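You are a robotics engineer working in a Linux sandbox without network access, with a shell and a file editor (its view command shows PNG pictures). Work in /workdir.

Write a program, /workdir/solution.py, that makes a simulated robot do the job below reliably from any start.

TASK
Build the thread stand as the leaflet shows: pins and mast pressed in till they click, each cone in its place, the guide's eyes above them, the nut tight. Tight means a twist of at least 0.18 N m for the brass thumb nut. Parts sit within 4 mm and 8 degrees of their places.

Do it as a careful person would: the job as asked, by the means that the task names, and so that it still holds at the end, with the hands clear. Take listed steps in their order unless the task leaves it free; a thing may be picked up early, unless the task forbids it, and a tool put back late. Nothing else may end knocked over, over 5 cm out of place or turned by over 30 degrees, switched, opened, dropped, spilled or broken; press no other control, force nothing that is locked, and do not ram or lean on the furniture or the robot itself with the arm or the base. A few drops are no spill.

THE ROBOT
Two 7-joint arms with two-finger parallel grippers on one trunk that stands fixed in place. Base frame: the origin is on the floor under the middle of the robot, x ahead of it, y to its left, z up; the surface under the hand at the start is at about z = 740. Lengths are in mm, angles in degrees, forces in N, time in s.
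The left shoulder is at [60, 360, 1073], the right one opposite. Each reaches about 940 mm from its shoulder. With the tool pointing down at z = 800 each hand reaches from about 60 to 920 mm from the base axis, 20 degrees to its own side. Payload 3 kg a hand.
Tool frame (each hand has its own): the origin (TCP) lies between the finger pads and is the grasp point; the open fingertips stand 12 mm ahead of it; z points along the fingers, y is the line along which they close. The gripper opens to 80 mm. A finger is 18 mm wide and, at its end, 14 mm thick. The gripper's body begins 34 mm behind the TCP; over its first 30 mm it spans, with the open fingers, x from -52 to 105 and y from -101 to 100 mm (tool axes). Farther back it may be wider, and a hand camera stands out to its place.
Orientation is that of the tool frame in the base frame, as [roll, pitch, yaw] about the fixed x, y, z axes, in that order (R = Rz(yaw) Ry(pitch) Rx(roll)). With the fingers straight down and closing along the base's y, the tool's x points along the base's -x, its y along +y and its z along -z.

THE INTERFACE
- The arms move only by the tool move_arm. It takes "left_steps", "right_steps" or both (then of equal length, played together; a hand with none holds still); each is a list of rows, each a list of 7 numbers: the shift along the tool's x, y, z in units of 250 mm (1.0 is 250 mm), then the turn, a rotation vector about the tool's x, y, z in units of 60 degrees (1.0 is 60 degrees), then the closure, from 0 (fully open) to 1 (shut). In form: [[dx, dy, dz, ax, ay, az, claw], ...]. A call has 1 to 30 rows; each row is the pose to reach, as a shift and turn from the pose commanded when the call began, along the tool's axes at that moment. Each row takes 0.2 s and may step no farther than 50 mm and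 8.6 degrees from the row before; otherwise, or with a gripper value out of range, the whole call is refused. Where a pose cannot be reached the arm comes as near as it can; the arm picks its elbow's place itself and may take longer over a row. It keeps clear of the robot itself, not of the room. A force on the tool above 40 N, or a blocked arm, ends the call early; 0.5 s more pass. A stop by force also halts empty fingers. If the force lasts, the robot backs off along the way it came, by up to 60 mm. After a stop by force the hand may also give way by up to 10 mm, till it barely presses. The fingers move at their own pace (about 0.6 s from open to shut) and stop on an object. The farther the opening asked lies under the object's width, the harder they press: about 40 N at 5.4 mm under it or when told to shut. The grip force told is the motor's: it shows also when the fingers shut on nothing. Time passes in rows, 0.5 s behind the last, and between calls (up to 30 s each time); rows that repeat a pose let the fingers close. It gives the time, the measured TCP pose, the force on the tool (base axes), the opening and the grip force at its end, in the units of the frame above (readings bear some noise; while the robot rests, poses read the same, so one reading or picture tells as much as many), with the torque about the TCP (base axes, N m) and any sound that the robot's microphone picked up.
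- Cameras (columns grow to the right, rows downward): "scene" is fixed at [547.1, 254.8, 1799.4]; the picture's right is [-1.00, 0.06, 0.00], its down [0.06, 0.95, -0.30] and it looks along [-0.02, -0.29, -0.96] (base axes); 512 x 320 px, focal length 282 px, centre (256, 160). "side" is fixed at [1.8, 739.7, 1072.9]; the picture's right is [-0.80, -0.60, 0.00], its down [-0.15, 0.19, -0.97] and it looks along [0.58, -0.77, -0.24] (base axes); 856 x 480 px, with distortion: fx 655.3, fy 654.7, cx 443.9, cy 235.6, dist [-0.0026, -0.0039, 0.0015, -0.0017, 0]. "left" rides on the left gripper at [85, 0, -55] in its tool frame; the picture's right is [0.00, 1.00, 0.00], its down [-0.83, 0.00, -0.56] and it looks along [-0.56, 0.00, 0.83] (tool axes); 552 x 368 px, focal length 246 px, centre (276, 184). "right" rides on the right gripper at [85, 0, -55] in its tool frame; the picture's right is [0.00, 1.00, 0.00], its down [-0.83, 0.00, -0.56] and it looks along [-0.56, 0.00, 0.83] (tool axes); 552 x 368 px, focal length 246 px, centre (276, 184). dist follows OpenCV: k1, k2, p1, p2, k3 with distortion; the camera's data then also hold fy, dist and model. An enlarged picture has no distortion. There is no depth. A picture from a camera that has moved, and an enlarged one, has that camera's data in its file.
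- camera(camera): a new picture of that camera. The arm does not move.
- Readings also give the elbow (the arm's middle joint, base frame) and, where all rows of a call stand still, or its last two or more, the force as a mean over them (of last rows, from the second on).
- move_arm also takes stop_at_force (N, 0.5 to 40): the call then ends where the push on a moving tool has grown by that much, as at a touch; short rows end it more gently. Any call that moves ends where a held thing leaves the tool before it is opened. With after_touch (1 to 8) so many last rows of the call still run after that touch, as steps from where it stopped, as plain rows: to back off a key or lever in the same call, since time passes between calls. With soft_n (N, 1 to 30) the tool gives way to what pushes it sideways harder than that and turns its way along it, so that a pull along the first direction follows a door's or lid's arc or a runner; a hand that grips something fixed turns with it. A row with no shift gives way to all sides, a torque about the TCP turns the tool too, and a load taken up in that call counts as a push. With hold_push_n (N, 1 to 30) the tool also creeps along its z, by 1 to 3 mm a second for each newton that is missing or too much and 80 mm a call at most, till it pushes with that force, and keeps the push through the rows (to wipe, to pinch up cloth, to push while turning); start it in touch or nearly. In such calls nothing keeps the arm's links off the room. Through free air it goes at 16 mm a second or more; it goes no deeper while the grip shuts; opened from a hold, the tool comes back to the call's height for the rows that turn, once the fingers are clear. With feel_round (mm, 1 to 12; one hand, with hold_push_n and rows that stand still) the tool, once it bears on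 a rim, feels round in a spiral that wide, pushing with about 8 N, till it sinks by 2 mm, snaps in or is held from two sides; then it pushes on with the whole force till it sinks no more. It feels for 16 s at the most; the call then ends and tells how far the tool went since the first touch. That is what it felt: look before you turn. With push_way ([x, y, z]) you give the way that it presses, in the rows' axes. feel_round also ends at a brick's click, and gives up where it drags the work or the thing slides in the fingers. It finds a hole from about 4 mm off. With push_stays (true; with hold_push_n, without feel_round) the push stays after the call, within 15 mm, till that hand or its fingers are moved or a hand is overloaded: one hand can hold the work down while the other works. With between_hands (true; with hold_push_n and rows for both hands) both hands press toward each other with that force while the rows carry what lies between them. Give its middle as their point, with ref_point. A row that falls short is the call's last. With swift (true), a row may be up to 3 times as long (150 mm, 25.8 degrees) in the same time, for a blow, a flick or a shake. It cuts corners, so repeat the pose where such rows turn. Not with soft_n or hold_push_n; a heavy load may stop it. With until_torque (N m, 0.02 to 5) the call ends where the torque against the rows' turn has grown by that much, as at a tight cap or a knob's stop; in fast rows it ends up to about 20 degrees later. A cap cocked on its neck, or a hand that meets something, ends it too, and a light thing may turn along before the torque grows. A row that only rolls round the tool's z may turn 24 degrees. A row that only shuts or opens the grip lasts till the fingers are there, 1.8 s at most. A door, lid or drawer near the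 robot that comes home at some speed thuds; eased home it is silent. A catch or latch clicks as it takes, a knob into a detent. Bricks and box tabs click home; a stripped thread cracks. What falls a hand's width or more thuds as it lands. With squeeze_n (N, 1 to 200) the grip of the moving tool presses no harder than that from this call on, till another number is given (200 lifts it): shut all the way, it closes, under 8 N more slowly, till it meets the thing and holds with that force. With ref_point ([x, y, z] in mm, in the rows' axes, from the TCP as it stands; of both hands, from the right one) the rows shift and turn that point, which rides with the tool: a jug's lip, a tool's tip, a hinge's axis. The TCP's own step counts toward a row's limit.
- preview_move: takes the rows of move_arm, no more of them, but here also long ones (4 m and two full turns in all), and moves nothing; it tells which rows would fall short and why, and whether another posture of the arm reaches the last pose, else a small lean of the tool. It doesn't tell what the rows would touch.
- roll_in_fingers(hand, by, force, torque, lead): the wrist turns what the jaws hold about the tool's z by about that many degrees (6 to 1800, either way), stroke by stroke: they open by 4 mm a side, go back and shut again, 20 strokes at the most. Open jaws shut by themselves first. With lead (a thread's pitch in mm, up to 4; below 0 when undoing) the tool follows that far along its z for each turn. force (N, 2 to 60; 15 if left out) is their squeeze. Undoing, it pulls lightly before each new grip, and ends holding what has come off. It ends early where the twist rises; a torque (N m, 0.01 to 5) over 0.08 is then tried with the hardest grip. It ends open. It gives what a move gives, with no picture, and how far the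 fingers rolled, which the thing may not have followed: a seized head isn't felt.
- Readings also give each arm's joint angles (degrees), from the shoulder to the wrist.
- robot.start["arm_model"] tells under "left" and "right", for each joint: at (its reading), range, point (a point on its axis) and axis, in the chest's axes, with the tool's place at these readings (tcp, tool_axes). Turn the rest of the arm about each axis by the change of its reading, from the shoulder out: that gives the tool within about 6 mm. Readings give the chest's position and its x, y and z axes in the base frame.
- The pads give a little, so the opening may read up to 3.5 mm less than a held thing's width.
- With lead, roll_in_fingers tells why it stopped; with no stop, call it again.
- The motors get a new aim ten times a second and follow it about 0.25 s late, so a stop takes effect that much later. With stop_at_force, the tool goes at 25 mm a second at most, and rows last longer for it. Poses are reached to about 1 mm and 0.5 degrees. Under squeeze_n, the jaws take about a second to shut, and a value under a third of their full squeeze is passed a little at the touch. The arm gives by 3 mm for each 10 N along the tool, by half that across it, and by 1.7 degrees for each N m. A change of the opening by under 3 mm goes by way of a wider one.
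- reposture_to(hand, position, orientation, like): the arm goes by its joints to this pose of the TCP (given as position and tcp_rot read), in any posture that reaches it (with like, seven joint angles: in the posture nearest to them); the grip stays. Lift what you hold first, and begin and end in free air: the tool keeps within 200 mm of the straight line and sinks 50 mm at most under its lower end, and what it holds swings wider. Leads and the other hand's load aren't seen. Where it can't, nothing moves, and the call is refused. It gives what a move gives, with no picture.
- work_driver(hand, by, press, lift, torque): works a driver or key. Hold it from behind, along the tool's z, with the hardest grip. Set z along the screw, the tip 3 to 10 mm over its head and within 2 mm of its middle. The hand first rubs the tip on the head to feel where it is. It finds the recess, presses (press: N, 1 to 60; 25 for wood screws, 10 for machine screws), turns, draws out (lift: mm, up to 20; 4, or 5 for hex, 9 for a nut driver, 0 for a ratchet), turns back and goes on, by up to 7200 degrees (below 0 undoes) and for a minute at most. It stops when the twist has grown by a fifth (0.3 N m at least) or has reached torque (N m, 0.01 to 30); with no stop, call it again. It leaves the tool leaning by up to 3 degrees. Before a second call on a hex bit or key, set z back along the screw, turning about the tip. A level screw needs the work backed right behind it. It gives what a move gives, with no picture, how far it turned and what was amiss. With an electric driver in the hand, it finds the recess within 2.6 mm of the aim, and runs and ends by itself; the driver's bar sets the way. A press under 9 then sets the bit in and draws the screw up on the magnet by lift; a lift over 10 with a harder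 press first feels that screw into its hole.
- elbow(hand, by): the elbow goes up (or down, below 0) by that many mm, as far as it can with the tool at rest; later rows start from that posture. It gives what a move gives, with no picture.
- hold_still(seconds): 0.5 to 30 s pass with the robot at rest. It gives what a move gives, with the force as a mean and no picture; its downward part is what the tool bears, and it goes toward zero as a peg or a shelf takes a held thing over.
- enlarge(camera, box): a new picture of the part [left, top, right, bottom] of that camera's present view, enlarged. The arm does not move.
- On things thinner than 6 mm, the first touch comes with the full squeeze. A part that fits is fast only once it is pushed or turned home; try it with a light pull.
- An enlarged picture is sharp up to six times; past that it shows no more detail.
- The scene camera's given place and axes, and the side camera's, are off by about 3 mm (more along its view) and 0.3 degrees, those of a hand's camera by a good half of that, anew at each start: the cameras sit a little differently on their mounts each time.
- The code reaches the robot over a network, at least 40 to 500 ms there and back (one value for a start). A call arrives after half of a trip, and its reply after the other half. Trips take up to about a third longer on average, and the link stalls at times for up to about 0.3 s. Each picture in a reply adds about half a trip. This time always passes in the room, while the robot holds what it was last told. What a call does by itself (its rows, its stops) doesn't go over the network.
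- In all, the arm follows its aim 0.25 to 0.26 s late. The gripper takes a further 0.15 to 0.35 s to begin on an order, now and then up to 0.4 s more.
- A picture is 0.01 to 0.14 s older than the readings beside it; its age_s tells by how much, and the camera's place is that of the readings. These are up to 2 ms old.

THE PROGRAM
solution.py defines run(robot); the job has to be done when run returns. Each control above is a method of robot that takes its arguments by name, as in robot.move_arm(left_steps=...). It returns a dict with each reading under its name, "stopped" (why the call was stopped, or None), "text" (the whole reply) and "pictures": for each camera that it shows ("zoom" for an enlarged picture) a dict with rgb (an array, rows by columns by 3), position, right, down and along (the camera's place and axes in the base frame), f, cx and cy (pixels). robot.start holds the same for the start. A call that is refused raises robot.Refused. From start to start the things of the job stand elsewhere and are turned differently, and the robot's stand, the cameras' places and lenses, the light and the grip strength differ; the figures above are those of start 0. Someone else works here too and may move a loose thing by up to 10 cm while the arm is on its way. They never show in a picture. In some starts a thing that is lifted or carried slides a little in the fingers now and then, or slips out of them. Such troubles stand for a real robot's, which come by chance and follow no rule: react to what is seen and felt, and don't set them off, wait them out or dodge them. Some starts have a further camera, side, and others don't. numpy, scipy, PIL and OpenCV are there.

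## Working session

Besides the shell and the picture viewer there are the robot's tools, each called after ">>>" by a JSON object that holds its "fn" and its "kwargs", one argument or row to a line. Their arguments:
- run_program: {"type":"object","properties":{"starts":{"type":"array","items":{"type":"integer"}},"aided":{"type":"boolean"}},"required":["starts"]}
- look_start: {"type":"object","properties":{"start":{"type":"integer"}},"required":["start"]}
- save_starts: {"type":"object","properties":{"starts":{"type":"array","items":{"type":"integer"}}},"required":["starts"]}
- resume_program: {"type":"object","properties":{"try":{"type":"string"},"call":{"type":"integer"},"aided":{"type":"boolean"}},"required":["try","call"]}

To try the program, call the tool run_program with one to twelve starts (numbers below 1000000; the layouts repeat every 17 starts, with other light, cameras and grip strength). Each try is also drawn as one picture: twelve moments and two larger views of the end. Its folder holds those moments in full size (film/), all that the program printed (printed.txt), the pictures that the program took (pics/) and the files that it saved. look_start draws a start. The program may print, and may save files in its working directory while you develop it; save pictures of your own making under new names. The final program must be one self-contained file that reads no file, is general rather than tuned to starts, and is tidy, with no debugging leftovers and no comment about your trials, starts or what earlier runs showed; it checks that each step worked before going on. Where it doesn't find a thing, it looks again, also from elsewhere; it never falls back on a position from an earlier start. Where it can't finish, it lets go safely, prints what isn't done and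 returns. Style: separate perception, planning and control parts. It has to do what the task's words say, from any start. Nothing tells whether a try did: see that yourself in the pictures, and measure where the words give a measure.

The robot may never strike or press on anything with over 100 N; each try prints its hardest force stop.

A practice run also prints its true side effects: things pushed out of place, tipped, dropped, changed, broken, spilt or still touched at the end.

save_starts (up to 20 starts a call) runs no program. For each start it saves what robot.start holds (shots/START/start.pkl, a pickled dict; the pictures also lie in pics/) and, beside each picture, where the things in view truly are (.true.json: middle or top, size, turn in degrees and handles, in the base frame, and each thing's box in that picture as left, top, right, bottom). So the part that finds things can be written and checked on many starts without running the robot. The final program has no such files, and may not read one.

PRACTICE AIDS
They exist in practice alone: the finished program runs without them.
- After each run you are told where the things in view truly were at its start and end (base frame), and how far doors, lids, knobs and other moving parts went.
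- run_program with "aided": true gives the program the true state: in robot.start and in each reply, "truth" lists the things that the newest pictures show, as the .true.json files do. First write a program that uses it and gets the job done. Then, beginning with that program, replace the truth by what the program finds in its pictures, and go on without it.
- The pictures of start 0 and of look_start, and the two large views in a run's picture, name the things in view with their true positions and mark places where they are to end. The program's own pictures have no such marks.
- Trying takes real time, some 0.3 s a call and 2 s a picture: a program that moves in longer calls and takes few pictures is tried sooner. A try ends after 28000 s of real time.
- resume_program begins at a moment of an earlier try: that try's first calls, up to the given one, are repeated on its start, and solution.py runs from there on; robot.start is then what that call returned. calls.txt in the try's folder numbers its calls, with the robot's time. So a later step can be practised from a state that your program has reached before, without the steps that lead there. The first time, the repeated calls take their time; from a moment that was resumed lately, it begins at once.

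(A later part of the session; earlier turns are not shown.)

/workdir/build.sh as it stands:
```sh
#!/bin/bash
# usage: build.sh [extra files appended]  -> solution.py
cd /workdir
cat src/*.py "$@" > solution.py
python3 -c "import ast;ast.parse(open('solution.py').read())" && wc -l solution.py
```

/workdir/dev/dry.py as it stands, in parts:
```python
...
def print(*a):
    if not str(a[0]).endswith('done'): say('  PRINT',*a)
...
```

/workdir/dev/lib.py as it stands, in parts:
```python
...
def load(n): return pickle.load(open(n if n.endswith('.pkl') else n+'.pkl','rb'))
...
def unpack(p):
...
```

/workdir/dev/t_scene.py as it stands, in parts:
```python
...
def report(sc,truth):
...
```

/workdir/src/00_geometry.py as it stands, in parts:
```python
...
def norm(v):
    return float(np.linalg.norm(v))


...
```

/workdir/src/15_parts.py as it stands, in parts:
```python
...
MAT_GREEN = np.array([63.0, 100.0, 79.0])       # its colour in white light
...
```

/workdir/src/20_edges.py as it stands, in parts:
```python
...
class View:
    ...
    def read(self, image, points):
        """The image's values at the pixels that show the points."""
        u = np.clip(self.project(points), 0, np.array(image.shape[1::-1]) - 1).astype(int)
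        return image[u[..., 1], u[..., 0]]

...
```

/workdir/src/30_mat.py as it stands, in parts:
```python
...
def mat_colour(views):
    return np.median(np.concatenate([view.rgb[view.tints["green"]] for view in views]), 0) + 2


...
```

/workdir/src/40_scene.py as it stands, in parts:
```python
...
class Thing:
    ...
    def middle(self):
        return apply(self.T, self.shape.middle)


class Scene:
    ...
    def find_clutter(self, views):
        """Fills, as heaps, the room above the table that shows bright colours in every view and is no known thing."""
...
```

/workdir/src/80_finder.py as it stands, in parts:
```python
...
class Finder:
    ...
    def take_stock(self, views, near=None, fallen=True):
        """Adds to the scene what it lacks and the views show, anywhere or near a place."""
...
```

```bash
cd /workdir; cat src/85_handling.py; cat dev/debug.py
```

```text
# ======================================================================================
# Control: taking a part and setting it in
# ======================================================================================


class Handling:
    """One part's way, by a plan, from where it lies to another place on the mat."""

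    def __init__(self, crew, plan):
        self.crew, self.scene, self.thing, self.plan = crew, crew.scene, plan.thing, plan
        self.hand, self.helper = plan.hand, crew.other(plan.hand)
        self.opening = plan.opening
        self.touched = False
        self.taken_at = None

    def carry_out(self):
        self.thing.detours += 1
        self.pick()
        self.set_down(self.plan.goal)

    def reach(self):
        """Takes the fingers to the part, looking at it on the way."""
        hand, thing, grasp = self.hand, self.thing, self.plan.grasp
        thing.T = self.plan.part
        hand.asked_opening = self.opening
        self.crew.travel(hand, raised(thing.T @ grasp.T, HOVER))
        self.look_at_part()
        goal = thing.T @ grasp.T
        room = self.crew.room_for(hand, with_other=False)
        goal = raised(goal, max(0.8 - room.to_floor(fingers(round(self.opening)), [goal])[0], 0))
        hand.settle(raised(goal, HOVER - 10), 1.5)
        self.touched = True
        if hand.feel_to(raised(goal, 2), 8) > 3.5:
            raise Trouble(f"the fingers met something at the {thing.kind.name}")
        hand.settle(goal, 1.0)

    def pick(self):
        hand, thing, grasp = self.hand, self.thing, self.plan.grasp
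        self.reach()
        hand.shut()
        if not -5 < hand.opening - grasp.width < 3:
            hand.open_to(self.opening)
            raise Trouble(f"the fingers did not get hold of the {thing.kind.name}")
        self.take_hold()
        self.taken_at = hand.T
        if self.plan.way_out.any():
            hand.feel_to(shift(*self.plan.way_out) @ hand.T, 3, 8)
        if hand.feel_to(raised(hand.T, 15), 5, 12) > 6:
            raise Trouble(f"the {thing.kind.name} does not come free")
        hand.move(raised(hand.T, HOVER - 15), 15)

    def look_at_part(self):
        thing = self.thing
        view = self.crew.frame(self.hand, around(thing.middle, min(thing.shape.radius + 20, 120)))
        found, = measure([resting_estimate(thing)], [view], self.scene)
        if found.rating >= LIKELY:
            thing.T = found.T
        elif found.seen > 0.2 and not thing.reviews:
            raise Moved(thing)
        if thing.shape is PIN and thing.T[2, 2] < 0.9:
            T, plainness = pin_ends(thing.T, [view.behind(self.scene.blockers(but=[thing]))])
            if plainness > 0.5 and T[:3, 2] @ thing.T[:3, 2] < 0:
                thing.T = T
                raise Moved(thing)

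    def take_hold(self):
        """Enters the part as the hand's load; the fingers have drawn it to their middle and squared it."""
        hand, grasp = self.hand, self.plan.grasp
        x, _, z = (inverse(hand.T) @ self.thing.T @ grasp.T)[:3, 3]
        hand.load = Load(self.thing, shift(x, 0, z) @ inverse(grasp.T), grasp.width)

    def set_down(self, goal):
        hand = self.hand
        self.crew.travel(hand, raised(goal @ inverse(hand.load.held), 35))
        self.measure_load(self.thing.middle, [])
        tool = goal @ inverse(hand.load.held)
        hand.settle(raised(tool, 20), 1.5)
        hand.feel_to(raised(tool, -3), 3, 3)
        self.let_go()
        self.thing.T = settled(self.thing, self.scene.floor)

    def put_back(self):
        """Returns the part to where it was taken from."""
        tool = shift(*self.plan.way_out) @ self.taken_at
        self.crew.travel(self.hand, raised(tool, 110 if self.thing.shape is PIN else HOVER))
        self.hand.move(raised(tool, 40), 12, stop_at_force=8)
        self.hand.settle(raised(tool, 35))
        self.hand.feel_to(tool, 3, 4)
        self.let_go()

    def let_go(self):
        self.hand.open_to(self.opening - 3)
        self.hand.feel_to(self.retreat(), 10, 12)

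    def retreat(self):
        """A pose at which the open fingers are clear of the part."""
        tool = self.hand.T
        if self.thing.shape is MAST and self.thing.T[2, 2] > 0.9:
            return tool @ shift(0, 0, -45)
        top = apply(self.thing.T, self.thing.shape.points)[:, 2].max()
        return raised(tool, max(top + 40 - tool[2, 3], 45))

    def measure_load(self, target, hosts):
        """Looks at the held part from two sides and updates its pose in the fingers. Gives the hosts' estimates, improved."""
        crew, hand, thing = self.crew, self.hand, self.thing
        half = 55 if thing.shape in (CONE, DISC, GUIDE) else 40
        eye = (hand.T @ CAMERA)[:3, 3]
        own = in_picture(hand.T, target) and sight(eye, target, [thing], self.scene.blockers() + hand.in_own_view) > 0.2
        views = [crew.frame(hand, np.vstack([apply(thing.T, thing.shape.points), around(target, 25)]))] if own else []
        while len(views) < 2:
            view = crew.watch(self.helper, target, [thing] + [host.thing for host in hosts], [v.eye for v in views], half)
            if view is None:
                break
            views.append(view)
        if not views:
            raise Trouble(f"the {thing.kind.name} cannot be seen in the fingers")
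        part, *hosts = measure([held_estimate(hand.load, hand.T), *hosts], views, self.scene)
        hand.load.held, thing.T = inverse(hand.T) @ part.T, part.T
        return hosts


class Pushing(Handling):
    """A push that makes room for the fingers round a part."""

    def carry_out(self):
        hand, way = self.hand, self.plan.way_out
        self.reach()
        hand.feel_to(shift(*way) @ hand.T, 6, 8)
        hand.move(shift(*-4 * unit(way)) @ hand.T)
        self.thing.T = shift(*way) @ self.thing.T
        raise Moved(self.thing)


class Fitting(Handling):
    """A part's way to its seat in the stand."""

    secured = True      # whether the part is fast once it is in its seat
    SAG = 0.0           # how far it tips there once it is let go

    def __init__(self, crew, plan):
        super().__init__(crew, plan)
        self.seat = plan.seat
        self.spin = inverse(self.scene.base.T @ self.seat.T) @ plan.goal

    def carry_out(self):
        self.pick()
        try:
            self.insert()
        except Slipped as slip:
            if norm((self.thing.T - self.end)[:2, 3]) > 20:
                raise
            print(f"{slip} over its seat")
            self.let_go()
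        self.verify()

    @property
    def end(self):
        """The part's pose at its seat; on a post it follows the post's lean."""
        end, host = self.scene.base.T @ self.seat.T @ self.spin, self.seat.host
        if host is self.scene.base:
            return end
        along = (end[2, 3] - host.T[2, 3]) / host.T[2, 2]
        return pose(end[:3, :3], apply(host.T, [0, 0, along]))

    def above(self, height):
        """The tool's pose with the part that far above its seat."""
        lean = Z if self.seat.host is self.scene.base else self.seat.host.T[:3, 2]
        return shift(*(lean * min(height, self.seat.depth) + Z * max(height - self.seat.depth, 0))) @ self.end @ inverse(self.hand.load.held)

    @property
    def height(self):
        return self.thing.T[2, 3] - self.end[2, 3]

    @property
    def mouth(self):
        """Where the part first meets its host."""
        return apply(self.above(self.seat.depth) @ self.hand.load.held, np.zeros(3))

    def insert(self):
        """Sets the part in, in up to three goes, and lets go of it."""
        for _ in range(3):
            self.line_up()
            if self.seat_part():
                self.secured = True
                self.let_go()
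                return
            self.hand.move(self.above(self.seat.depth + 16), 8, stop_at_force=12)
        raise Trouble(f"the {self.thing.kind.name} does not go in")

    def peek(self):
        """A tool pose close over the seat from which the hand's own camera sees the mouth past the part, if there is one."""
        hand, over = self.hand, self.above(self.seat.depth + 16)
        room, mouth = self.crew.room_for(hand, with_other=False), self.mouth
        ways = [apply(turn(Z, angle), [aside, 0, up]) for aside, up in ((0, 0), (0, 15), (0, 30), (25, 10), (45, 10), (35, 35))
                for angle in range(0, 360, 45 if aside else 360)]
        for T in (shift(*way) @ over for way in ways):
            part = T @ hand.load.held
            blockers = self.scene.blockers(but=[self.thing]) + [(part, self.thing.shape), (T, fingers(round(hand.opening)))]
            eye = (T @ CAMERA)[:3, 3]
            if in_picture(T, mouth) and sight(eye, mouth, [self.seat.host], blockers, 8) > 0.75:
                if min(room.to_things(self.thing.shape, [part])[0], room.to_hand([T], hand.opening)[0]) > 11:
                    return T
        return over

    def line_up(self):
        """Brings the part just over its seat's mouth, by sight."""
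        hand, depth, host = self.hand, self.seat.depth, self.seat.host
        self.crew.travel(hand, self.peek())
        estimate = resting_estimate(host, 3) if host is self.scene.base else post_estimate(host)
        for _ in range(3):
            estimate, = self.measure_load(self.mouth, [estimate])
            self.enter_host(estimate)
            distance, angle = gap(hand.T, self.above(depth + 9))
            if distance < 3 and angle < 2:
                break
            hand.move(at_height(self.above(depth + 9), max(hand.T[2, 3], self.above(depth + 9)[2, 3])), 12)
            hand.settle(self.above(depth + 9), 1.5)
        hand.move(self.above(depth + 2.5), 4, rest=1)
        hand.settle(self.above(depth + 2.5))

    def enter_host(self, estimate):
        if estimate.rating < 0.8 * LIKELY and estimate.seen > 0.25:
            raise Moved(self.scene.base)
        if estimate.thing is self.scene.base:
            self.scene.move_base(estimate.T)
        else:
            estimate.thing.T = estimate.T

    def seat_part(self):
        slide = self.plan.slide
        return self.go_in(slide if slide else -1.5, 6) and self.height < max(slide, self.seat.slide) + 3

    def go_in(self, height, force):
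        """Lowers the part to that height above its seat, feeling for the mouth if it bears on the rim."""
        hand, depth = self.hand, self.seat.depth
        if self.height > depth - 8:
            hand.feel_to(self.above(max(depth - 9, height)), 2, 5)
        if self.height > depth - 4:
            hand.play([hand.T] * 3, hold_push_n=8, feel_round=4, push_way=(hand.T[:3, :3].T @ -Z).tolist())
        if self.height > depth - 4:
            return False
        hand.feel_to(self.above(height), 2.5 if depth < 30 else 6, force)
        return True

    def retreat(self):
        tool = super().retreat()
        if self.seat.host.shape is PIN:
            tool = at_height(tool, max(tool[2, 3], apply(self.seat.host.T, [0, 0, 100])[2] + 35))
        return tool

    def verify(self):
        """Looks whether the part sits in its seat, and takes it further down if it is caught above."""
        thing = self.thing
        for _ in range(3):
            found = self.look_at_seat()
            if found.rating < LIKELY and (found.seen > 0.15 or not self.secured):
                raise (Unseen if self.secured else Moved)(thing)
            if self.secured and (found.rating < LIKELY or found.T[2, 3] - self.end[2, 3] < 3):
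                return
            thing.T = raised(self.end, found.T[2, 3] - self.end[2, 3])
            self.take_further()
        raise Trouble(f"the {thing.kind.name} stays above its seat")

    def look_at_seat(self):
        """An estimate of the part that was let go: from where the hands are, or else from better places."""
        crew, thing = self.crew, self.thing
        thing.T, tall = self.end @ turn(X, self.SAG), thing.shape is MAST
        target = apply(thing.T, [0, 0, 255 if tall else thing.shape.middle[2]])
        half = 45 if tall else max(min(thing.shape.radius, 60), self.seat.depth * 0.7) + 15
        estimate = seated_estimate(thing, self.seat.depth)
        views = [crew.frame(hand, around(target, half), 1.2) for hand in crew.hands if in_picture(hand.T, target)]
        found = measure([estimate], views, self.scene)[0] if views else estimate
        if found.rating < SURE or found.T[2, 3] - thing.T[2, 3] > 2:
            views = []
            for hand in (self.helper, self.hand):
                views += filter(None, [crew.watch(hand, target, [thing], [view.eye for view in views], half)])
            found = measure([estimate], views, self.scene)[0] if views else found
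        return found

    def take_further(self):
        """Grips the part anew where it is caught, and seats it."""
        hand, tool = self.hand, self.thing.T @ self.plan.grasp.T
        tool = raised(tool, max(self.plan.slide - self.height, 0))
        self.crew.travel(hand, raised(tool, HOVER) if self.thing.shape is not MAST else tool @ shift(0, 0, -45))
        hand.feel_to(tool, 5)
        hand.shut()
        self.take_hold()
        self.secured |= self.seat_part()
        self.let_go()


class Hanging(Fitting):
    """The guide's way. Its bar hangs down a little till the nut clamps it."""

    SAG = 7.5


class Pressing(Fitting):
    """The way of a part that is pressed in till it clicks."""

    secured = False

    def seat_part(self):
        hand, body = self.hand, self.crew.body
        body.sounds = ""
        if not self.go_in(-1.5, 12):
            return False
        for force in (16, 22, 30):
            if "snap" in body.sounds:
                return True
            hand.move(raised(hand.T, -2 - force / 5), 1.5, rest=1, stop_at_force=force)
        return "snap" in body.sounds or self.holds_fast()

    def holds_fast(self):
        hand = self.hand
        hand.move(raised(hand.T, 2), 1)
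        return hand.feel_to(raised(hand.T, 7), 1.5, 5) > 2.5


class Screwing(Fitting):
    """The nut's way onto the stud and down it."""

    secured = False
    SNUG = 0.2                          # N m, at which rolling ends
    TIGHT = (0.3, 0.26, 0.22, 0.19)     # N m; the nut gets the first of these that the fingers can put on it
    SWEEP = 33.0                        # degrees, more than from one of the nut's flats to the next

    def seat_part(self):
        hand = self.hand
        hand.feel_to(self.above(self.seat.depth - 8), 1.5, 4)
        hand.load, self.thing.T = None, self.end
        for count in range(7):
            if (self.roll() or count >= 3) and any(self.twist(torque) for torque in self.TIGHT):
                return True
        raise Trouble("the nut does not get tight")

    def roll(self):
        """Runs the nut down for a while. Gives whether it has become snug."""
        hand = self.hand
        reply = self.crew.body.call("roll_in_fingers", hand=hand.name, by=1800, force=15, torque=self.SNUG, lead=1)
        floor = self.end[2, 3] + FINGERTIP + 2.5
        if hand.T[2, 3] < floor - 1:
            hand.asked_opening = self.opening
            hand.move(at_height(hand.T, floor), 2)
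        return "torque" in str(reply["stopped"])

    def twist(self, torque):
        """Turns the nut on slowly, with the hardest grip. Gives whether the twist rose to that torque."""
        hand = self.hand
        hand.asked_opening = self.opening
        if hand.arm.roll_sign * (hand.joints[6] - (hand.arm.low[6] + hand.arm.high[6]) / 2) > 0:
            hand.move(hand.T @ turn(Z, -self.SWEEP))
        hand.shut()
        if abs(hand.opening - self.plan.grasp.width) > 4:
            hand.open_to(self.opening)
            raise Moved(self.thing)
        stop = hand.play([hand.T @ turn(Z, angle) for angle in np.linspace(1, self.SWEEP, 30)], until_torque=torque)
        hand.open_to(self.opening)
        return "torque" in str(stop)


# ---- development hooks ----
import pickle, time, traceback, os, sys
cv2.setNumThreads(1)
_log = open('log.txt', 'w'); _S = dict(calls=0, n=0, job=None, cpu=time.process_time())
def L(*a):
    _log.write(' '.join(str(np.round(x, 2) if isinstance(x, (np.ndarray, float)) else x) for x in a) + '\n'); _log.flush()
_print = print
def print(*a):
    L('PRINT', *a)
    if not str(a[0]).endswith(': done'): _print(*a)
_call = Body.call
def _traced(self, control, **k):
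    r = _call(self, control, **k); _S['calls'] += 1
    if control == 'enlarge': _S['truth'] = (_S.get('truth', []) + [r.get('truth') or []])[-15:]
    if control != 'enlarge':
        h = 'left' if 'left_steps' in k or k.get('hand') == 'left' else 'right'
        opts = {a: b for a, b in k.items() if 'steps' not in a and a not in ('push_way', 'like', 'position', 'orientation', 'hand')}
        extra = [l for l in r['text'].split('\n') if not l.startswith(('left_', 'right_', 'chest', 'time', 'truth', 'left joints', 'right joints', 'stopped', 'stops so far'))]
        L(f"  c{_S['calls']} t{r['time']:.0f}", h[0], control[:4], len(k.get(h + '_steps', [])), opts or '', r[h + '_position'], 'F', r[h + '_force'], 'op', r[h + '_opening'], f"g{r[h + '_finger_force']:.0f}", 'ey', round(r[h + '_elbow'][1]), r['stopped'] or '', ' | '.join(extra)[:200])
    return r
Body.call = _traced
def _draw(im, view, shape, T):
    e = EdgeSearch(shape, T, view, 6, T[:3, 3])
    if e.count:
        for u, w in zip(view.project(e.points), e.support(max(1.2, .5 * view.scale(T[:3, 3])))):
            cv2.circle(im, (int((u[0] - .5) * 16), int((u[1] - .5) * 16)), 14, (0, 255, 255) if w > 0.35 else (255, 0, 0), -1, cv2.LINE_AA, 4)
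def _truth(kind, T, back=1):
    key = {'base': 'stand base', 'red cone': 'red', 'yellow cone': 'yellow', 'blue cone': 'blue'}.get(kind.name, kind.name)
    c = apply(T, kind.shape.middle); t = [o for o in sum(_S.get('truth', [])[-back:], []) if key in o['name']]
    if not t: return ''
    o = min(t, key=lambda o: norm(c - o['centre'])); return f"ERR {np.round(c - o['centre'], 1)} tilt {o['tilt']}"
_measure = measure
def measure(estimates, views, scene):
    out = _measure(estimates, views, scene); _S['n'] += 1; who = sys._getframe(1).f_code.co_name[-4:]
    tag = f"f{_S['n']:03d}"; os.makedirs('fits', exist_ok=True); rows = []
    for e0, e in zip(estimates, out):
        kind = e.thing.kind; d = difference(e.T, e0.T, kind.shape); sd = np.sqrt(np.diag(np.linalg.inv(e.belief)))[:3]
        L(tag, who, kind.name, f'r {e.rating:.2f} seen {e.seen:.2f} at', e.T[:3, 3], 'd', d[:3], np.degrees(d[3:]).round(1), 'sd', sd.round(1), f'tilt {angle_between(e.T[:3, 2], Z):.1f}', _truth(kind, e.T))
    ims = []
    for v in views:
        im = (255 * (v.rgb / 255.) ** .7).astype(np.uint8)
        for e in out: _draw(im, v.behind(scene.blockers(but=[e.thing])), e.thing.shape, e.T)
        ims.append(im[::-1, ::-1])
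    cv2.imwrite(f'fits/{tag}_{who}_{out[0].thing.kind.name.replace(" ", "")}.jpg', np.hstack(ims)[..., ::-1])
    pickle.dump(dict(things=[(t.kind.name, t.T) for t in scene.things], est=[(scene.things.index(e.thing), e.T, e.belief, e.others) for e in estimates], out=[e.T for e in out],
                     mat=scene.floor.mat, views=[_pack(v) for v in views]), open(f'fits/{tag}.pkl', 'wb'))
    return out
def _shape_name(s):
    return next((k.name for k in KINDS.values() if k.shape is s), 'palm' if s is PALM else 2 * abs(s.solids[0].high[1]) if hasattr(s.solids[0], 'high') else None)
def _pack(v):
    return dict(png=cv2.imencode('.png', v.rgb)[1], camera=v.camera, told=v.told, f=v.f, centre=v.centre, green=v.green, doubt=v.doubt, blockers=[(T, _shape_name(s)) for T, s in v.blockers])
_plan = plan_step
def plan_step(*a):
    t0 = time.process_time(); p = _plan(*a)
    L('PLAN', None if p is None else f"{p.thing.kind.name} {p.thing.middle.round()} {'seat' if p.seat else 'push' if p.goal is None else 'detour'} {p.hand.name} cost {p.cost:.2f} pitch {p.grasp.pitch} h {p.grasp.T[2,3]:.0f} op {p.opening:.0f} slide {p.slide} out {p.way_out.round()} pick y {heading((p.part@p.grasp.T)[:3,1]):.0f}", '' if p is None or p.goal is None else f"place z {(p.goal@p.grasp.T)[:3,2].round(2)}", f'{time.process_time()-t0:.0f}s')
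    return p
_stock = Finder.take_stock
def _stock2(self, views, *a, **k):
    t0 = time.process_time(); L('STOCK', len(views), a, [n for n in STOCK if self.lack(n) > 0]); old = list(self.scene.things); seen = sum(_S.get('truth', [])[-len(views):], []); _stock(self, views, *a, **k); _S['n'] += 1
    pickle.dump(dict(views=[_pack(v) for v in views], mat=self.scene.floor.mat, args=a, truth=list({(o['name'], *np.round(o['centre'], -1)): o for o in seen}.values()), known=[(t.kind.name, t.T) for t in old]), open(f"stock{_S['n']:03d}.pkl", 'wb'))
    for t in self.scene.things:
        if t not in old: L('FOUND', t.kind.name, f'{t.rating:.2f}', t.middle, f'tilt {angle_between(t.T[:3, 2], Z):.0f} head {heading(t.T[:3, 0]):.1f}', _truth(t.kind, t.T, 15), f'{time.process_time() - t0:.0f}s')
Finder.take_stock = _stock2
_exam = Finder.examine
def _exam2(self, thing):
    r0, m0 = thing.rating, thing.middle; look = self.crew.look_closely; kept = []
    self.crew.look_closely = lambda t: kept.extend(look(t)) or kept
    try: ok = _exam(self, thing)
    finally: del self.crew.look_closely
    _S['n'] += 1; os.makedirs('fits', exist_ok=True); tag = f"f{_S['n']:03d}"; ims = []
    L(tag, 'EXAM', thing.kind.name, ok, len(kept), f'r {r0:.2f}->{thing.rating:.2f}', m0.round(), '->', thing.middle.round(1), f'tilt {angle_between(thing.T[:3, 2], Z):.0f}', _truth(thing.kind, thing.T, 2))
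    for v in kept:
        im = (255 * (v.rgb / 255.) ** .7).astype(np.uint8); _draw(im, v.behind(self.scene.blockers(but=[thing])), thing.shape, thing.T); ims.append(im[::-1, ::-1])
    if ims: cv2.imwrite(f'fits/{tag}_exam.jpg', np.hstack(ims)[..., ::-1])
    pickle.dump(dict(things=[(t.kind.name, t.T) for t in self.scene.things if t is not thing], thing=(thing.kind.name, thing.T), mat=self.scene.floor.mat, views=[_pack(v) for v in kept]), open(f'fits/{tag}.pkl', 'wb'))
    return ok
Finder.examine = _exam2
_adv = Job.advance
def _advance(self, step, failed):
    sc = self.scene
    L('STEP', step.title, 'call', _S['calls'], 'cpu', round(time.process_time() - _S['cpu']))
    pickle.dump(dict(calls=_S['calls'], mat=sc.floor.mat, clutter=sc.clutter, things=[(t.kind.name, t.T, t.rating, t.built_in) for t in sc.things],
                     done={s.title: sc.things.index(s.thing) for g in self.groups for s in g if s.thing},
                     hands=[(vars(h.calibration), h.asked_opening) for h in self.crew.hands], time=self.crew.body.readings['time'], arms=[vars(h.arm) for h in self.crew.hands]), open(f"state{_S['calls']:04d}.pkl", 'wb'))
    return _adv(self, step, failed)
Job.advance = _advance
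_init = Job.__init__
def _init2(self, robot):
    _init(self, robot); _S['job'] = self
    if robot.start['time'] > 1:
        s = pickle.load(open(RESUME, 'rb'))
        for h, a in zip(self.crew.hands, s.get('arms', [])): h.arm.__dict__.update(a)
Job.__init__ = _init2
_begin = Finder.begin
def _begin2(self):
    job = _S['job']
    if job.crew.body.readings['time'] < 1: return _begin(self)
    s = pickle.load(open(RESUME, 'rb')); _S['calls'] = s['calls']; job.crew.set_scene(s['mat']); sc = job.scene; sc.clutter = s['clutter']
    sc.things = [Thing(KINDS[n], T, r, b) for n, T, r, b in s['things']]
    for g in job.groups:
        for st in g:
            if st.title in s['done']: st.thing = sc.things[s['done'][st.title]]
    sc.move_base(sc.base.T)
    for h, (c, o) in zip(job.crew.hands, s['hands']): h.calibration, h.asked_opening = Calibration(c["mount"], c["frame"], c.get("green", MAT_GREEN * c.get("level", 100) / 100)), o
    if 'AFTER' in globals(): AFTER(job)
Finder.begin = _begin2
_run = run
def run(robot):
    try: _run(robot)
    except Exception: L(traceback.format_exc()); _print(traceback.format_exc()[-600:])
    L('END cpu', round(time.process_time() - _S['cpu']))
```

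```bash
cd /workdir; cat dev/refind.py; echo ------; cat dev/t_scene.py; echo -----; cat dev/dry.py; echo ----; cat dev/lib.py; ls runs/033_start48
```

```text
"""refind.py RUN STOCK [-p]: redo take_stock on a stock pickle"""
import sys; sys.path.insert(0,'/workdir/dev')
from lib import *
from types import SimpleNamespace as NS
cv2.setNumThreads(1)
run,stock=sys.argv[1:3]
d=load(f'/workdir/runs/{run}/stock{stock}'); V=[unpack(p) for p in d['views']]
sc=Scene(d['mat']); sc.things=[Thing(KINDS[n],T) for n,T in d['known']]; sc.base.built_in=True; sc.move_base(sc.base.T); old=list(sc.things)
near=next((a for a in d['args'] if np.ndim(a)),None)
_s=search
def search(kind,tilt,floor,places,views,count):
    t=time.time(); f=_s(kind,tilt,floor,places,views,count)
    if '-v' in sys.argv: print(kind.name,tilt,f'{time.time()-t:.1f}s',[(round(float(x.rating),2),*apply(x.T,kind.shape.middle).round().astype(int).tolist(),int(sc.can_hold(kind,x.T))) for x in sorted(f,key=lambda x:-x.rating)[:3]])
    return f
import lib; lib.search=search
t0=time.time(); Finder.examine=lambda s,t:print('  examine',t.kind.name,round(t.rating,2),t.middle.round(),round(angle_between(t.T[:3,2],Z)),f'{time.time()-t0:.0f}s') or any(norm(t.middle-o['centre'])<12 for o in d['truth']); Finder(NS(scene=sc)).take_stock(V,near)
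new=[t for t in sc.things if t not in old]
for t in new:
    print('FOUND',t.kind.name,round(t.rating,2),t.middle,'axis',t.T[:3,2],f'{time.time()-t0:.0f}s')
    if t.shape is PIN: print([(round(float(pin_ends(t.T,[v])[0][:3,2]@t.T[:3,2])),round(pin_ends(t.T,[v])[1],1)) for v in V])
print([ (o['name'],o['centre'],o['tilt']) for o in d.get('truth',[]) if any(NAME.get(n,'#') in o['name'] for n in STOCK if sum(k==n for k,_ in d['known'])<STOCK[n])])
if '-p' in sys.argv: show([draw(v,[(t.shape,t.T) for t in new],1) for v in V[:6]],3)
------
exec(open('/workdir/dev/lib.py').read())
import resource
from types import SimpleNamespace as NS
cv2.setNumThreads(1)
def report(sc,truth):
    out=[]
    for name in STOCK:
        kind=KINDS[name]; tr=[o for o in truth if NAME.get(name,'#') in o['name']]; o_=[]
        for f in sc.all(name):
            c=f.middle; o=min(tr,key=lambda o:norm(c-o['centre'])) if tr else None
            if o is None: o_.append(f'{f.rating:.2f}'+(f' h{heading(f.T[:3,0]):.0f}' if name=='leaflet' else ''))
            else:
                e=norm(c-o['centre']); te=abs(angle_between(f.T[:3,2],Z)-o['tilt'])
                if kind.symmetry==360: te=abs(wrap(heading(f.T[:3,0])-o['yaw']))
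                if name=='mast' and f.T[1,2]>0: te=180
                o_.append(f'{f.rating:.2f}'+(f' E{e:.0f}' if e>2 else '')+(f' T{te:.0f}' if te>3 else ''))
        out.append(name[:4]+' '+','.join(o_)+(' MISSING' if len(sc.all(name))<STOCK[name] else ''))
    return ' | '.join(out)
if __name__=='__main__':
  for s in map(int,sys.argv[1:]):
    V,floor,truth,d=survey(s); sc=Scene(floor.mat); t0=time.time(); del d
    Finder.examine=lambda s,t:print('  examine',t.kind.name,round(t.rating,2),t.middle.round()) or any(norm(t.middle-o['centre'])<12 for o in truth); Finder(NS(scene=sc)).take_stock(V,fallen=False); t1=time.time(); m=resource.getrusage(0).ru_maxrss//1024
    sc.find_clutter(V)
    print(s,len(V),f'{t1-t0:.0f}+{time.time()-t1:.0f}s {m}/{resource.getrusage(0).ru_maxrss//1024}MB',report(sc,truth),len(sc.clutter),flush=True)
-----
"""kinematic dry run: python3 dev/dry.py [-v] [-s] N.."""
exec(open('/workdir/dev/lib.py').read())
import builtins
VERB='-v' in sys.argv; SURVEY='-s' in sys.argv
class Fake:
    class Refused(Exception): pass
    def __init__(s,n):
        s.start=load(f'/workdir/shots/{n}/start'); st=s.start; ch=pose(np.array(st['chest axes']).T,st['chest position'])
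        s.arm={h:Arm(st['arm_model'][h],ch) for h in ('left','right')}; s.q={h:s.arm[h].rest.copy() for h in s.arm}; s.op={h:80. for h in s.arm}; s.t=0; s.calls=0; s.pics=0; s.worst=0; s.ey=999; s.rep=0
    def T(s,h): return s.arm[h].forward(s.q[h][None])[0][0]
    def reply(s,**k):
        s.calls+=1; r=dict(stopped=None,text='',time=s.t)
        for h in s.arm:
            T=s.T(h); r.update({h+'_position':T[:3,3],h+'_tcp_rot':Rotation.from_matrix(T[:3,:3]).as_euler('xyz',degrees=True),h+'_joint angles':s.q[h],h+'_opening':s.op[h],h+'_force':[0,0,0],h+'_moment':[0,0,0]})
        r.update(k); return r
    def move_arm(s,**k):
        for h in s.arm:
            rows=k.get(h+'_steps')
            if not rows: continue
            T0=s.T(h); P=[T0@pose(Rotation.from_rotvec(np.array(r[3:6])*60,degrees=True).as_matrix(),np.array(r[:3])*250) for r in rows]
            for A,B in zip([T0]+P,P):
                d,a=gap(A,B); assert d<50 and a<8.6 and len(P)<=30,(d,a,len(P))
            Q=s.arm[h].follow(s.q[h],P+P[-1:],False); s.q[h]=Q[-1]; s.ey=min(s.ey,s.arm[h].balls(Q)[0][...,1].min()-68-JOB.scene.floor.mat[1,3]+650); s.t+=.2*len(P)+1
            B,RR=s.arm[h].balls(Q); W=B[...,1]-RR-JOB.scene.floor.mat[1,3]+650
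            if W.min()<25:
                i,b=np.unravel_index(W.argmin(),W.shape); i=min(i,len(P)-1); f=sys._getframe(3)
                say(f'   wall {W.min():.0f} {h} ball {b} row {i}/{len(P)}',T0[:3,3].round(),P[i][:3,3].round(),P[-1][:3,3].round(),'q',Q[i].round(),f.f_code.co_name,f.f_back.f_code.co_name,f.f_back.f_back.f_back.f_code.co_name)
            st=s.arm[h].strain(Q[:-1],np.array(P)).max()
            if st>1.6:
                S=s.arm[h].strain(Q[:-1],np.array(P)); i=S.argmax(); f=sys._getframe(3)
                say(f'   strain {st:.1f} {h} row {i}/{len(P)} last {S[-1]:.1f}',P[i][:3,3].round(),'q',Q[i].round(),f.f_code.co_name,f.f_back.f_code.co_name,f.f_back.f_back.f_code.co_name)
            c=rows[-1][6]; s.op[h]=80*(1-c) if c<.99 else JOB.handling.plan.grasp.width
            if VERB: say(f'  c{s.calls}',h[0],len(P),P[-1][:3,3],'q',s.q[h].round(0))
        return s.reply(heard='snap',stopped='torque' if 'until_torque' in k else None)
    def enlarge(s,camera,box):
        s.t+=.5; s.pics+=1; C=s.T(camera)@CAMERA; k=552/(box[2]-box[0])
        return s.reply(pictures={'zoom':dict(rgb=np.zeros((368,552,3),np.uint8),position=C[:3,3],right=C[:3,0],down=C[:3,1],along=C[:3,2],f=246*k,cx=(276-box[0])*k,cy=(184-box[1])*k)})
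    def reposture_to(s,hand,like,position,orientation):
        A=s.arm[hand]; T0=s.T(hand); T=pose(Rotation.from_euler('xyz',orientation,degrees=True).as_matrix(),position); q=A.approach(np.array([like]),T[None],8,False)[0]
        e=gap(A.forward((q+s.q[hand])[None]/2)[0][0],between(T0,T,.5)); park=gap(T,T0)[0]<6 and abs(T[2,3]-1120)<2
        if not park: s.worst=max(s.worst,e[0])
        if e[0]>15: say('   hop stray',np.round(e),hand,T[:3,3].round(),s.q[hand].round(),q.round())
        s.q[hand]=q; s.rep+=1; s.t+=1.5; return s.reply()
    def roll_in_fingers(s,**k): return s.reply(stopped='the twist at the wrist rose to the torque asked for')
    def hold_still(s,**k): return s.reply()
def say(*a): builtins.print(*a,flush=True)
def print(*a):
    if not str(a[0]).endswith('done'): say('  PRINT',*a)
NOTE=[]
def measure(estimates,views,scene):
    who=sys._getframe(1).f_code.co_name[-4:-3]
    for e in estimates:
        E=[EdgeSearch(e.thing.shape,e.T,v.behind(scene.blockers(but=[e.thing])),2,e.T[:3,3]) for v in views]; c=apply(e.T,e.thing.shape.middle)
        sep=angle_between(views[0].eye-c,views[1].eye-c) if len(views)>1 else 0
        NOTE.append(f"{who}{'/'.join(str(x.count) for x in E)}"+(f'@{sep:.0f}' if who=='l' and e is estimates[0] else ''))
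        e.rating=.7; e.seen=.5
    return estimates
def _begin(self):
    mat,things,cl=load(f'/workdir/data/scene{N}'); crew=self.crew; crew.set_scene(mat)
    for hand in crew.hands: hand.move(at_height(hand.T,max(hand.T[2,3],1080)))
    for hand in crew.hands: crew.overview(hand)
    if SURVEY: self.take_stock=lambda *a,**k:None; self.search_everywhere(); raise SystemError
    crew.scene.things=[Thing(KINDS[n],T,1,n=='base') for n,T in things]; crew.scene.clutter=cl; crew.scene.move_base(crew.scene.base.T)
Finder.begin=_begin
_init=Job.__init__
def _i(self,r):
    global JOB; _init(self,r); JOB=self
Job.__init__=_i
_adv=Job.advance
def _a(self,step,failed):
    NOTE.clear(); t0=time.time(); r=self.crew.body.robot; t1,c1=r.t,r.calls
    try: _adv(self,step,failed)
    finally:
        h=self.handling; p=h and h.plan
        if '-q' not in sys.argv or sys.exc_info()[0]: say(f' {step.title}:',p and f'{p.hand.name[0]}{p.cost:.1f} p{p.grasp.pitch} s{p.slide}'+(' detour' if type(h) is Handling else ''),' '.join(NOTE),f'{r.t-t1:.0f}s cpu{time.time()-t0:.0f}')
Job.advance=_a
_travel=Crew.travel
def _tr(self,hand,goal,**k):
    try:
        q0,T0=hand.joints,hand.T; _travel(self,hand,goal,**k); q,st=hand.arm.solve([goal]); s1=hand.arm.strain(hand.joints[None],goal[None])[0]
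        if s1>1.05:
            say('   ended strained',round(s1,2),hand.name,'from',q0.round(),'at',hand.joints.round(),'solve',q[0].round(),st[0].round(2))
            pickle.dump(dict(N=N,hand=hand.name,q=q0,T=T0,goal=goal,points=self.room_for(hand).points,mat=self.scene.floor.mat,op=hand.opening,load=hand.load and (hand.load.thing.kind.name,hand.load.held)),open(f'/tmp/fail{N}.pkl','wb'))
        return
    except Trouble as e:
        if not hasattr(e,'told'):
            e.told=1; o=self.other(hand); room=self.room_for(hand); free=self.room_for(hand,False)
            say('  FAIL',hand.name,k,hand.T[:3,3],hand.T[:3,2],'q',hand.joints.round(),'->',goal[:3,3],goal[:3,2],'q',hand.arm.solve([goal])[0][0].round(),'other',o.T[:3,3],'load',bool(hand.load),'op',hand.opening,hand.asked_opening)
            op=hand.opening if hand.load else max(hand.opening,hand.asked_opening)
            for nm,R in (('all',room),('free',free)):
                say('    ',nm,'route',round(route(hand.arm,hand.joints,hand.T,goal,R,op,hand.load).clearance,1),'hand',R.to_hand([hand.T,raised(hand.T,40),raised(hand.T,80),raised(goal,80),raised(goal,40),goal],op).round(),'arm',R.to_arm(hand.arm,np.array([hand.joints,hand.arm.solve([goal])[0][0]])).round())
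            pickle.dump(dict(N=N,hand=hand.name,q=hand.joints,T=hand.T,goal=goal,points=room.points,mat=self.scene.floor.mat,op=op,load=hand.load and (hand.load.thing.kind.name,hand.load.held)),open(f'/tmp/fail{N}.pkl','wb'))
        raise
Crew.travel=_tr
def _rec(self,trouble): raise SystemError
Finder.review=lambda *a,**k:None
Job.recover=_rec
for N in [int(a) for a in sys.argv[1:] if a[0]!='-']:
    r=Fake(N); say('== layout',N)
    try: run(r)
    except SystemError: pass
    say(f'   t {r.t:.0f} calls {r.calls} pics {r.pics} repostures {r.rep} stray {r.worst:.1f} wall {r.ey:.0f}')
----
import glob,pickle,json,sys,os,time
for _f in sorted(glob.glob('/workdir/src/*.py')):
    exec(compile(open(_f).read(),_f,'exec'))
def load(n): return pickle.load(open(n if n.endswith('.pkl') else n+'.pkl','rb'))
def draw(view,items,s=2,gamma=0.7):
    im=cv2.resize((255*(view.rgb/255.)**gamma).astype(np.uint8),None,fx=s,fy=s,interpolation=cv2.INTER_CUBIC)
    for shape,T in items:
        e=EdgeSearch(shape,T,view,3,T[:3,3])
        if not e.count: continue
        for u,w in zip(view.project(e.points),e.support(max(1.2,.5*view.scale(T[:3,3])))):
            cv2.circle(im,(int((u[0]*s-.5)*16),int((u[1]*s-.5)*16)),14,(0,255,255) if w>0.35 else (255,0,0),-1,cv2.LINE_AA,4)
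    return im
def show(ims,cols=2,out='/workdir/pics/t.png'):
    h=max(i.shape[0] for i in ims); w=max(i.shape[1] for i in ims)
    W=np.zeros((h*((len(ims)+cols-1)//cols),w*cols,3),np.uint8)
    for k,i in enumerate(ims): W[(k//cols)*h:(k//cols)*h+i.shape[0],(k%cols)*w:(k%cols)*w+i.shape[1]]=i
    cv2.imwrite(out,W[...,::-1])
np.set_printoptions(precision=2,suppress=True,linewidth=170)
CAL=load('/workdir/data/cal') if os.path.exists('/workdir/data/cal.pkl') else {}
@cache
def ccal(s,hand):
    V=[View(v['pic']) for v in load(f'/workdir/data/survey{s}')['views'] if v['hand']==hand]
    return Calibration(CAL[s][hand],shift(0,0,749-CAL[s][hand+'mat'][2,3]),mat_colour(V))
def cview(p,hand,s): return View(p,ccal(s,hand))
def close(name,s=7):
    p=load(glob.glob(f'/workdir/runs/01[0-4]_start7/{name}.pkl')[0]); v=cview(p,p['hand'],s); v.p=p; return v
def truth_of(v,name): return [(o['centre'],o['yaw'],o['tilt']) for o in v.p['state'].get('truth',[]) if name in o['name']]
def survey(s):
    d=load(f'/workdir/data/survey{s}'); V=[cview(v['pic'],v['hand'],s) for v in d['views']]
    T={}
    for src in [d['start']['truth']]+[v['truth'] for v in d['views']]:
        for o in src or []:
            if not any(o['name']==p['name'] and norm(np.array(o['centre'])-p['centre'])<12 for p in T.values()): T[len(T)]=o
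    st=load(f'/workdir/shots/{s}/start')
    m0=find_mat([View(st['pictures'][k]) for k in ('scene','left','right')])
    mat=fit_edges(MAT,m0,V,25,prior([30,30,.1],[.01,.01,4]),finest=2.5).T
    return V,Floor(mat),list(T.values()),d
NAME={'base':'stand base','pin':'pin','disc':'disc','insert':'insert','red cone':'red','yellow cone':'yellow','blue cone':'blue','mast':'mast','guide':'guide','nut':'nut'}
def unpack(p):
    v=View(dict(rgb=cv2.imdecode(p['png'],1),right=X,down=Y,along=Z,position=[0,0,0],f=p['f'],cx=p['centre'][0],cy=p['centre'][1]))
    v.camera,v.told,v.doubt=p['camera'],p['told'],p.get('doubt',.25)
    if 'green' in p: v.green=p['green']
    else:
        g=mat_colour([v]) if v.tints['green'].mean()>.05 else MAT_GREEN; v.green=g*(p['level']+2)/g[1]; del v.__dict__['tints']
    v.blockers=[(T,KINDS[n].shape if n in KINDS else PALM if n=='palm' else fingers(round(n))) for T,n in p['blockers']]
    return v
calls.txt
film
film.png
fits
log.txt
pics
printed.txt
solution.py
state0103.pkl
state0159.pkl
state0204.pkl
state0258.pkl
state0300.pkl
state0340.pkl
state0381.pkl
state0422.pkl
state0472.pkl
state0508.pkl
state0546.pkl
state0623.pkl
state0667.pkl
state0703.pkl
stock001.pkl
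stock010.pkl
stock019.pkl
stock025.pkl
stock033.pkl
stock038.pkl
stock043.pkl
stock046.pkl
stock051.pkl
stock059.pkl
stock063.pkl
stock067.pkl
stock078.pkl
stock084.pkl
stock087.pkl
stock092.pkl
```

```bash
cd /workdir; export OMP_NUM_THREADS=1 OPENBLAS_NUM_THREADS=1
cat > dev/first.py <<'E'
"""first.py RUN..: redo the first take_stock of a run"""
exec(open('/workdir/dev/t_scene.py').read().split("if __name__")[0])
for run in sys.argv[1:]:
    d=load(sorted(glob.glob(f'/workdir/runs/{run}/stock*.pkl'))[0]); V=[unpack(p) for p in d['views']]
    half=len(V)//2
    if 'green' not in d['views'][0]:
        for part in (V[:half],V[half:]):
            for v in part: v.green=MAT_GREEN; v.__dict__.pop('tints',None)
            g=mat_colour(part)
            for v in part: v.green=g; v.__dict__.pop('tints',None)
            print(g)
    sc=Scene(d['mat']); t0=time.time(); truth=d['truth']
    Finder.examine=lambda s,t:print('  examine',t.kind.name,round(t.rating,2),t.middle.round()) or any(norm(t.middle-o['centre'])<12 for o in truth)
    Finder(NS(scene=sc)).take_stock(V,fallen=False); sc.find_clutter(V)
    print(run,len(V),f'{time.time()-t0:.0f}s',report(sc,truth),len(sc.clutter),flush=True)
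E
(python3 dev/first.py 033_start48 033_start49 033_start43 > /tmp/a.txt 2>&1 &) ; timeout 500 python3 dev/dry.py -q 16 14 2>&1 | tail -20; cat /tmp/a.txt
```

```text
== layout 16
   ended strained 1.3 right from [ 34.  17.   2. 138.  -5.  45.  -5.] at [ 15.  12.  26. 160.  33.  -7. -38.] solve [ 15.  11.  25. 161.  26.  -7. -33.] 1.27
  PRINT The thread stand is built.
   t 926 calls 481 pics 126 repostures 20 stray 5.9 wall 45
== layout 14
  PRINT The thread stand is built.
   t 882 calls 472 pics 127 repostures 19 stray 10.3 wall 46
[68. 95. 70.]
[ 85. 123.  92.]
033_start48 18 104s leaf 1.00 h-99 | base 0.58 | bloc 0.75 | red  0.70 | yell 0.70 | blue 0.56 | mast 0.60 | guid 0.62 | disc 0.81,0.63,0.59 | inse 0.59,0.58,0.57 | nut 0.70 | pin 0.70,0.69,0.67 4071
```

```bash
cd /workdir; export OMP_NUM_THREADS=1 OPENBLAS_NUM_THREADS=1; cat dev/t_meas.py; cat /tmp/a.txt
```

```text
"""t_meas.py KINDS(comma) RUNS.. : redo the stored measurements, compare errors"""
import sys; sys.path.insert(0,'/workdir/dev')
from lib import *
import re
cv2.setNumThreads(1)
kinds=sys.argv[1].split(','); S={}
for run in sys.argv[2:]:
    log=open(f'{run}/log.txt',errors='ignore').read()
    for f in sorted(glob.glob(f'{run}/fits/f*.pkl')):
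        tag=os.path.basename(f)[:-4]; L=re.findall(tag+r' (load|seat) (.*?) r ([0-9.]+) .*ERR \[(.*)\] tilt (\d+)',log)
        if not L or not (L[0][1].split()[-1] in kinds or kinds==['all']): continue
        d=load(f)
        if len(L)!=len(d['est']): continue
        V=[unpack(p) for p in d['views']]; sc=Scene(d['mat']); sc.things=[Thing(KINDS[n],T) for n,T in d['things']]
        E=[Estimate(sc.things[i],T,b,o) for i,T,b,o in d['est']]
        if L[0][0]=='load':
            tools=[T for p in d['views'] for T,n in p['blockers'] if not isinstance(n,str)]; tool=min(tools,key=lambda T:E[0].thing.shape.distance(apply(inverse(E[0].T),T[:3,3])))
            E[0]=held_estimate(Load(E[0].thing,inverse(tool)@E[0].T,0),tool)
        elif L[0][1]=='guide' and 'SAG' in os.environ: E[0].thing.T=E[0].T@turn(X,7.5); E[0]=seated_estimate(E[0].thing,22)
        t0=time.time(); out=measure(E,V,sc); t0=time.time()-t0
        for l,e,T,k in zip(L,out,d['out'],range(2)):
            m=e.thing.shape.middle; e0=np.array(l[3].split(),float); e1=e0+apply(e.T,m)-apply(T,m); tt=float(l[4]); a0,a1=(abs(min(angle_between(A[:3,2],Z),180)-min(tt,180-tt if l[1]=='guide' else 180)) for A in (T,e.T))
            S.setdefault((l[0],l[1].split()[-1],k),[]).append((norm(e0),norm(e1),a0,a1,t0))
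            if abs(norm(e0)-norm(e1))>1.2 or abs(a0-a1)>2 or norm(e1)>3.5: print(run[5:],tag,l[0],l[1],l[2],f'{e.rating:.2f}',e0,e1.round(1),f'tilt {a0:.1f} {a1:.1f}',flush=True)
for k,v in sorted(S.items()): print(k,len(v),np.mean(v,0))
[68. 95. 70.]
[ 85. 123.  92.]
033_start48 18 104s leaf 1.00 h-99 | base 0.58 | bloc 0.75 | red  0.70 | yell 0.70 | blue 0.56 | mast 0.60 | guid 0.62 | disc 0.81,0.63,0.59 | inse 0.59,0.58,0.57 | nut 0.70 | pin 0.70,0.69,0.67 4071
```

```bash
cd /workdir; export OMP_NUM_THREADS=1 OPENBLAS_NUM_THREADS=1; timeout 560 python3 dev/t_meas.py pin,disc,insert,cone,nut runs/033_start43 runs/033_start49 2>&1 | tail -40; cat /tmp/a.txt
```

```text
033_start43 f043 seat red cone 0.57 0.58 [-0.5 -0.3 -0.2] [-0.5 -0.2 -0.6] tilt 3.7 0.2
033_start43 f045 load yellow cone 0.54 0.58 [ 1.1  1.4 -0.1] [0.3 0.5 0.3] tilt 2.9 0.7
033_start49 f017 seat disc 0.72 0.72 [ 1.8  2.6 22.2] [ 1.7  2.5 21. ] tilt 1.8 1.7
('load', 'base', 1) 12 [1.65 1.64 0.2  0.2  0.54]
('load', 'cone', 0) 13 [1.02 0.94 1.21 0.93 0.78]
('load', 'disc', 0) 14 [1.1  1.1  0.56 0.55 0.35]
('load', 'insert', 0) 12 [0.9  0.9  0.65 0.67 0.43]
('load', 'mast', 1) 2 [0.58 0.53 0.1  0.09 1.34]
('load', 'nut', 0) 2 [1.14 0.66 2.34 1.79 1.34]
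('load', 'pin', 0) 12 [1.09 1.08 0.48 0.49 0.54]
('load', 'pin', 1) 37 [0.95 0.93 0.37 0.37 0.53]
('seat', 'cone', 0) 6 [0.72 0.75 1.   0.43 0.26]
('seat', 'disc', 0) 7 [3.94 3.76 0.43 0.42 0.16]
('seat', 'insert', 0) 6 [0.71 0.71 0.51 0.51 0.27]
('seat', 'nut', 0) 1 [0.73 0.73 1.03 1.05 0.09]
('seat', 'pin', 0) 6 [0.86 0.86 0.39 0.39 0.13]
[68. 95. 70.]
[ 85. 123.  92.]
033_start48 18 104s leaf 1.00 h-99 | base 0.58 | bloc 0.75 | red  0.70 | yell 0.70 | blue 0.56 | mast 0.60 | guid 0.62 | disc 0.81,0.63,0.59 | inse 0.59,0.58,0.57 | nut 0.70 | pin 0.70,0.69,0.67 4071
```

```bash
cd /workdir; sleep 100; cat /tmp/a.txt; ./build.sh dev/debug.py; cp -r src backup/src_034
```

```text
[68. 95. 70.]
[ 85. 123.  92.]
033_start48 18 104s leaf 1.00 h-99 | base 0.58 | bloc 0.75 | red  0.70 | yell 0.70 | blue 0.56 | mast 0.60 | guid 0.62 | disc 0.81,0.63,0.59 | inse 0.59,0.58,0.57 | nut 0.70 | pin 0.70,0.69,0.67 4071
[ 78. 120.  97.]
[ 64. 100.  80.]
033_start49 18 110s leaf 1.00 h-84 | base 0.69 | bloc 0.78 | red  0.75 | yell 0.73 | blue 0.70 | mast 0.70 | guid 0.78 | disc 0.85,0.71,0.69 | inse 0.77,0.70,0.60 | nut 0.70 | pin 0.76,0.73,0.72 4192
2874 solution.py
```

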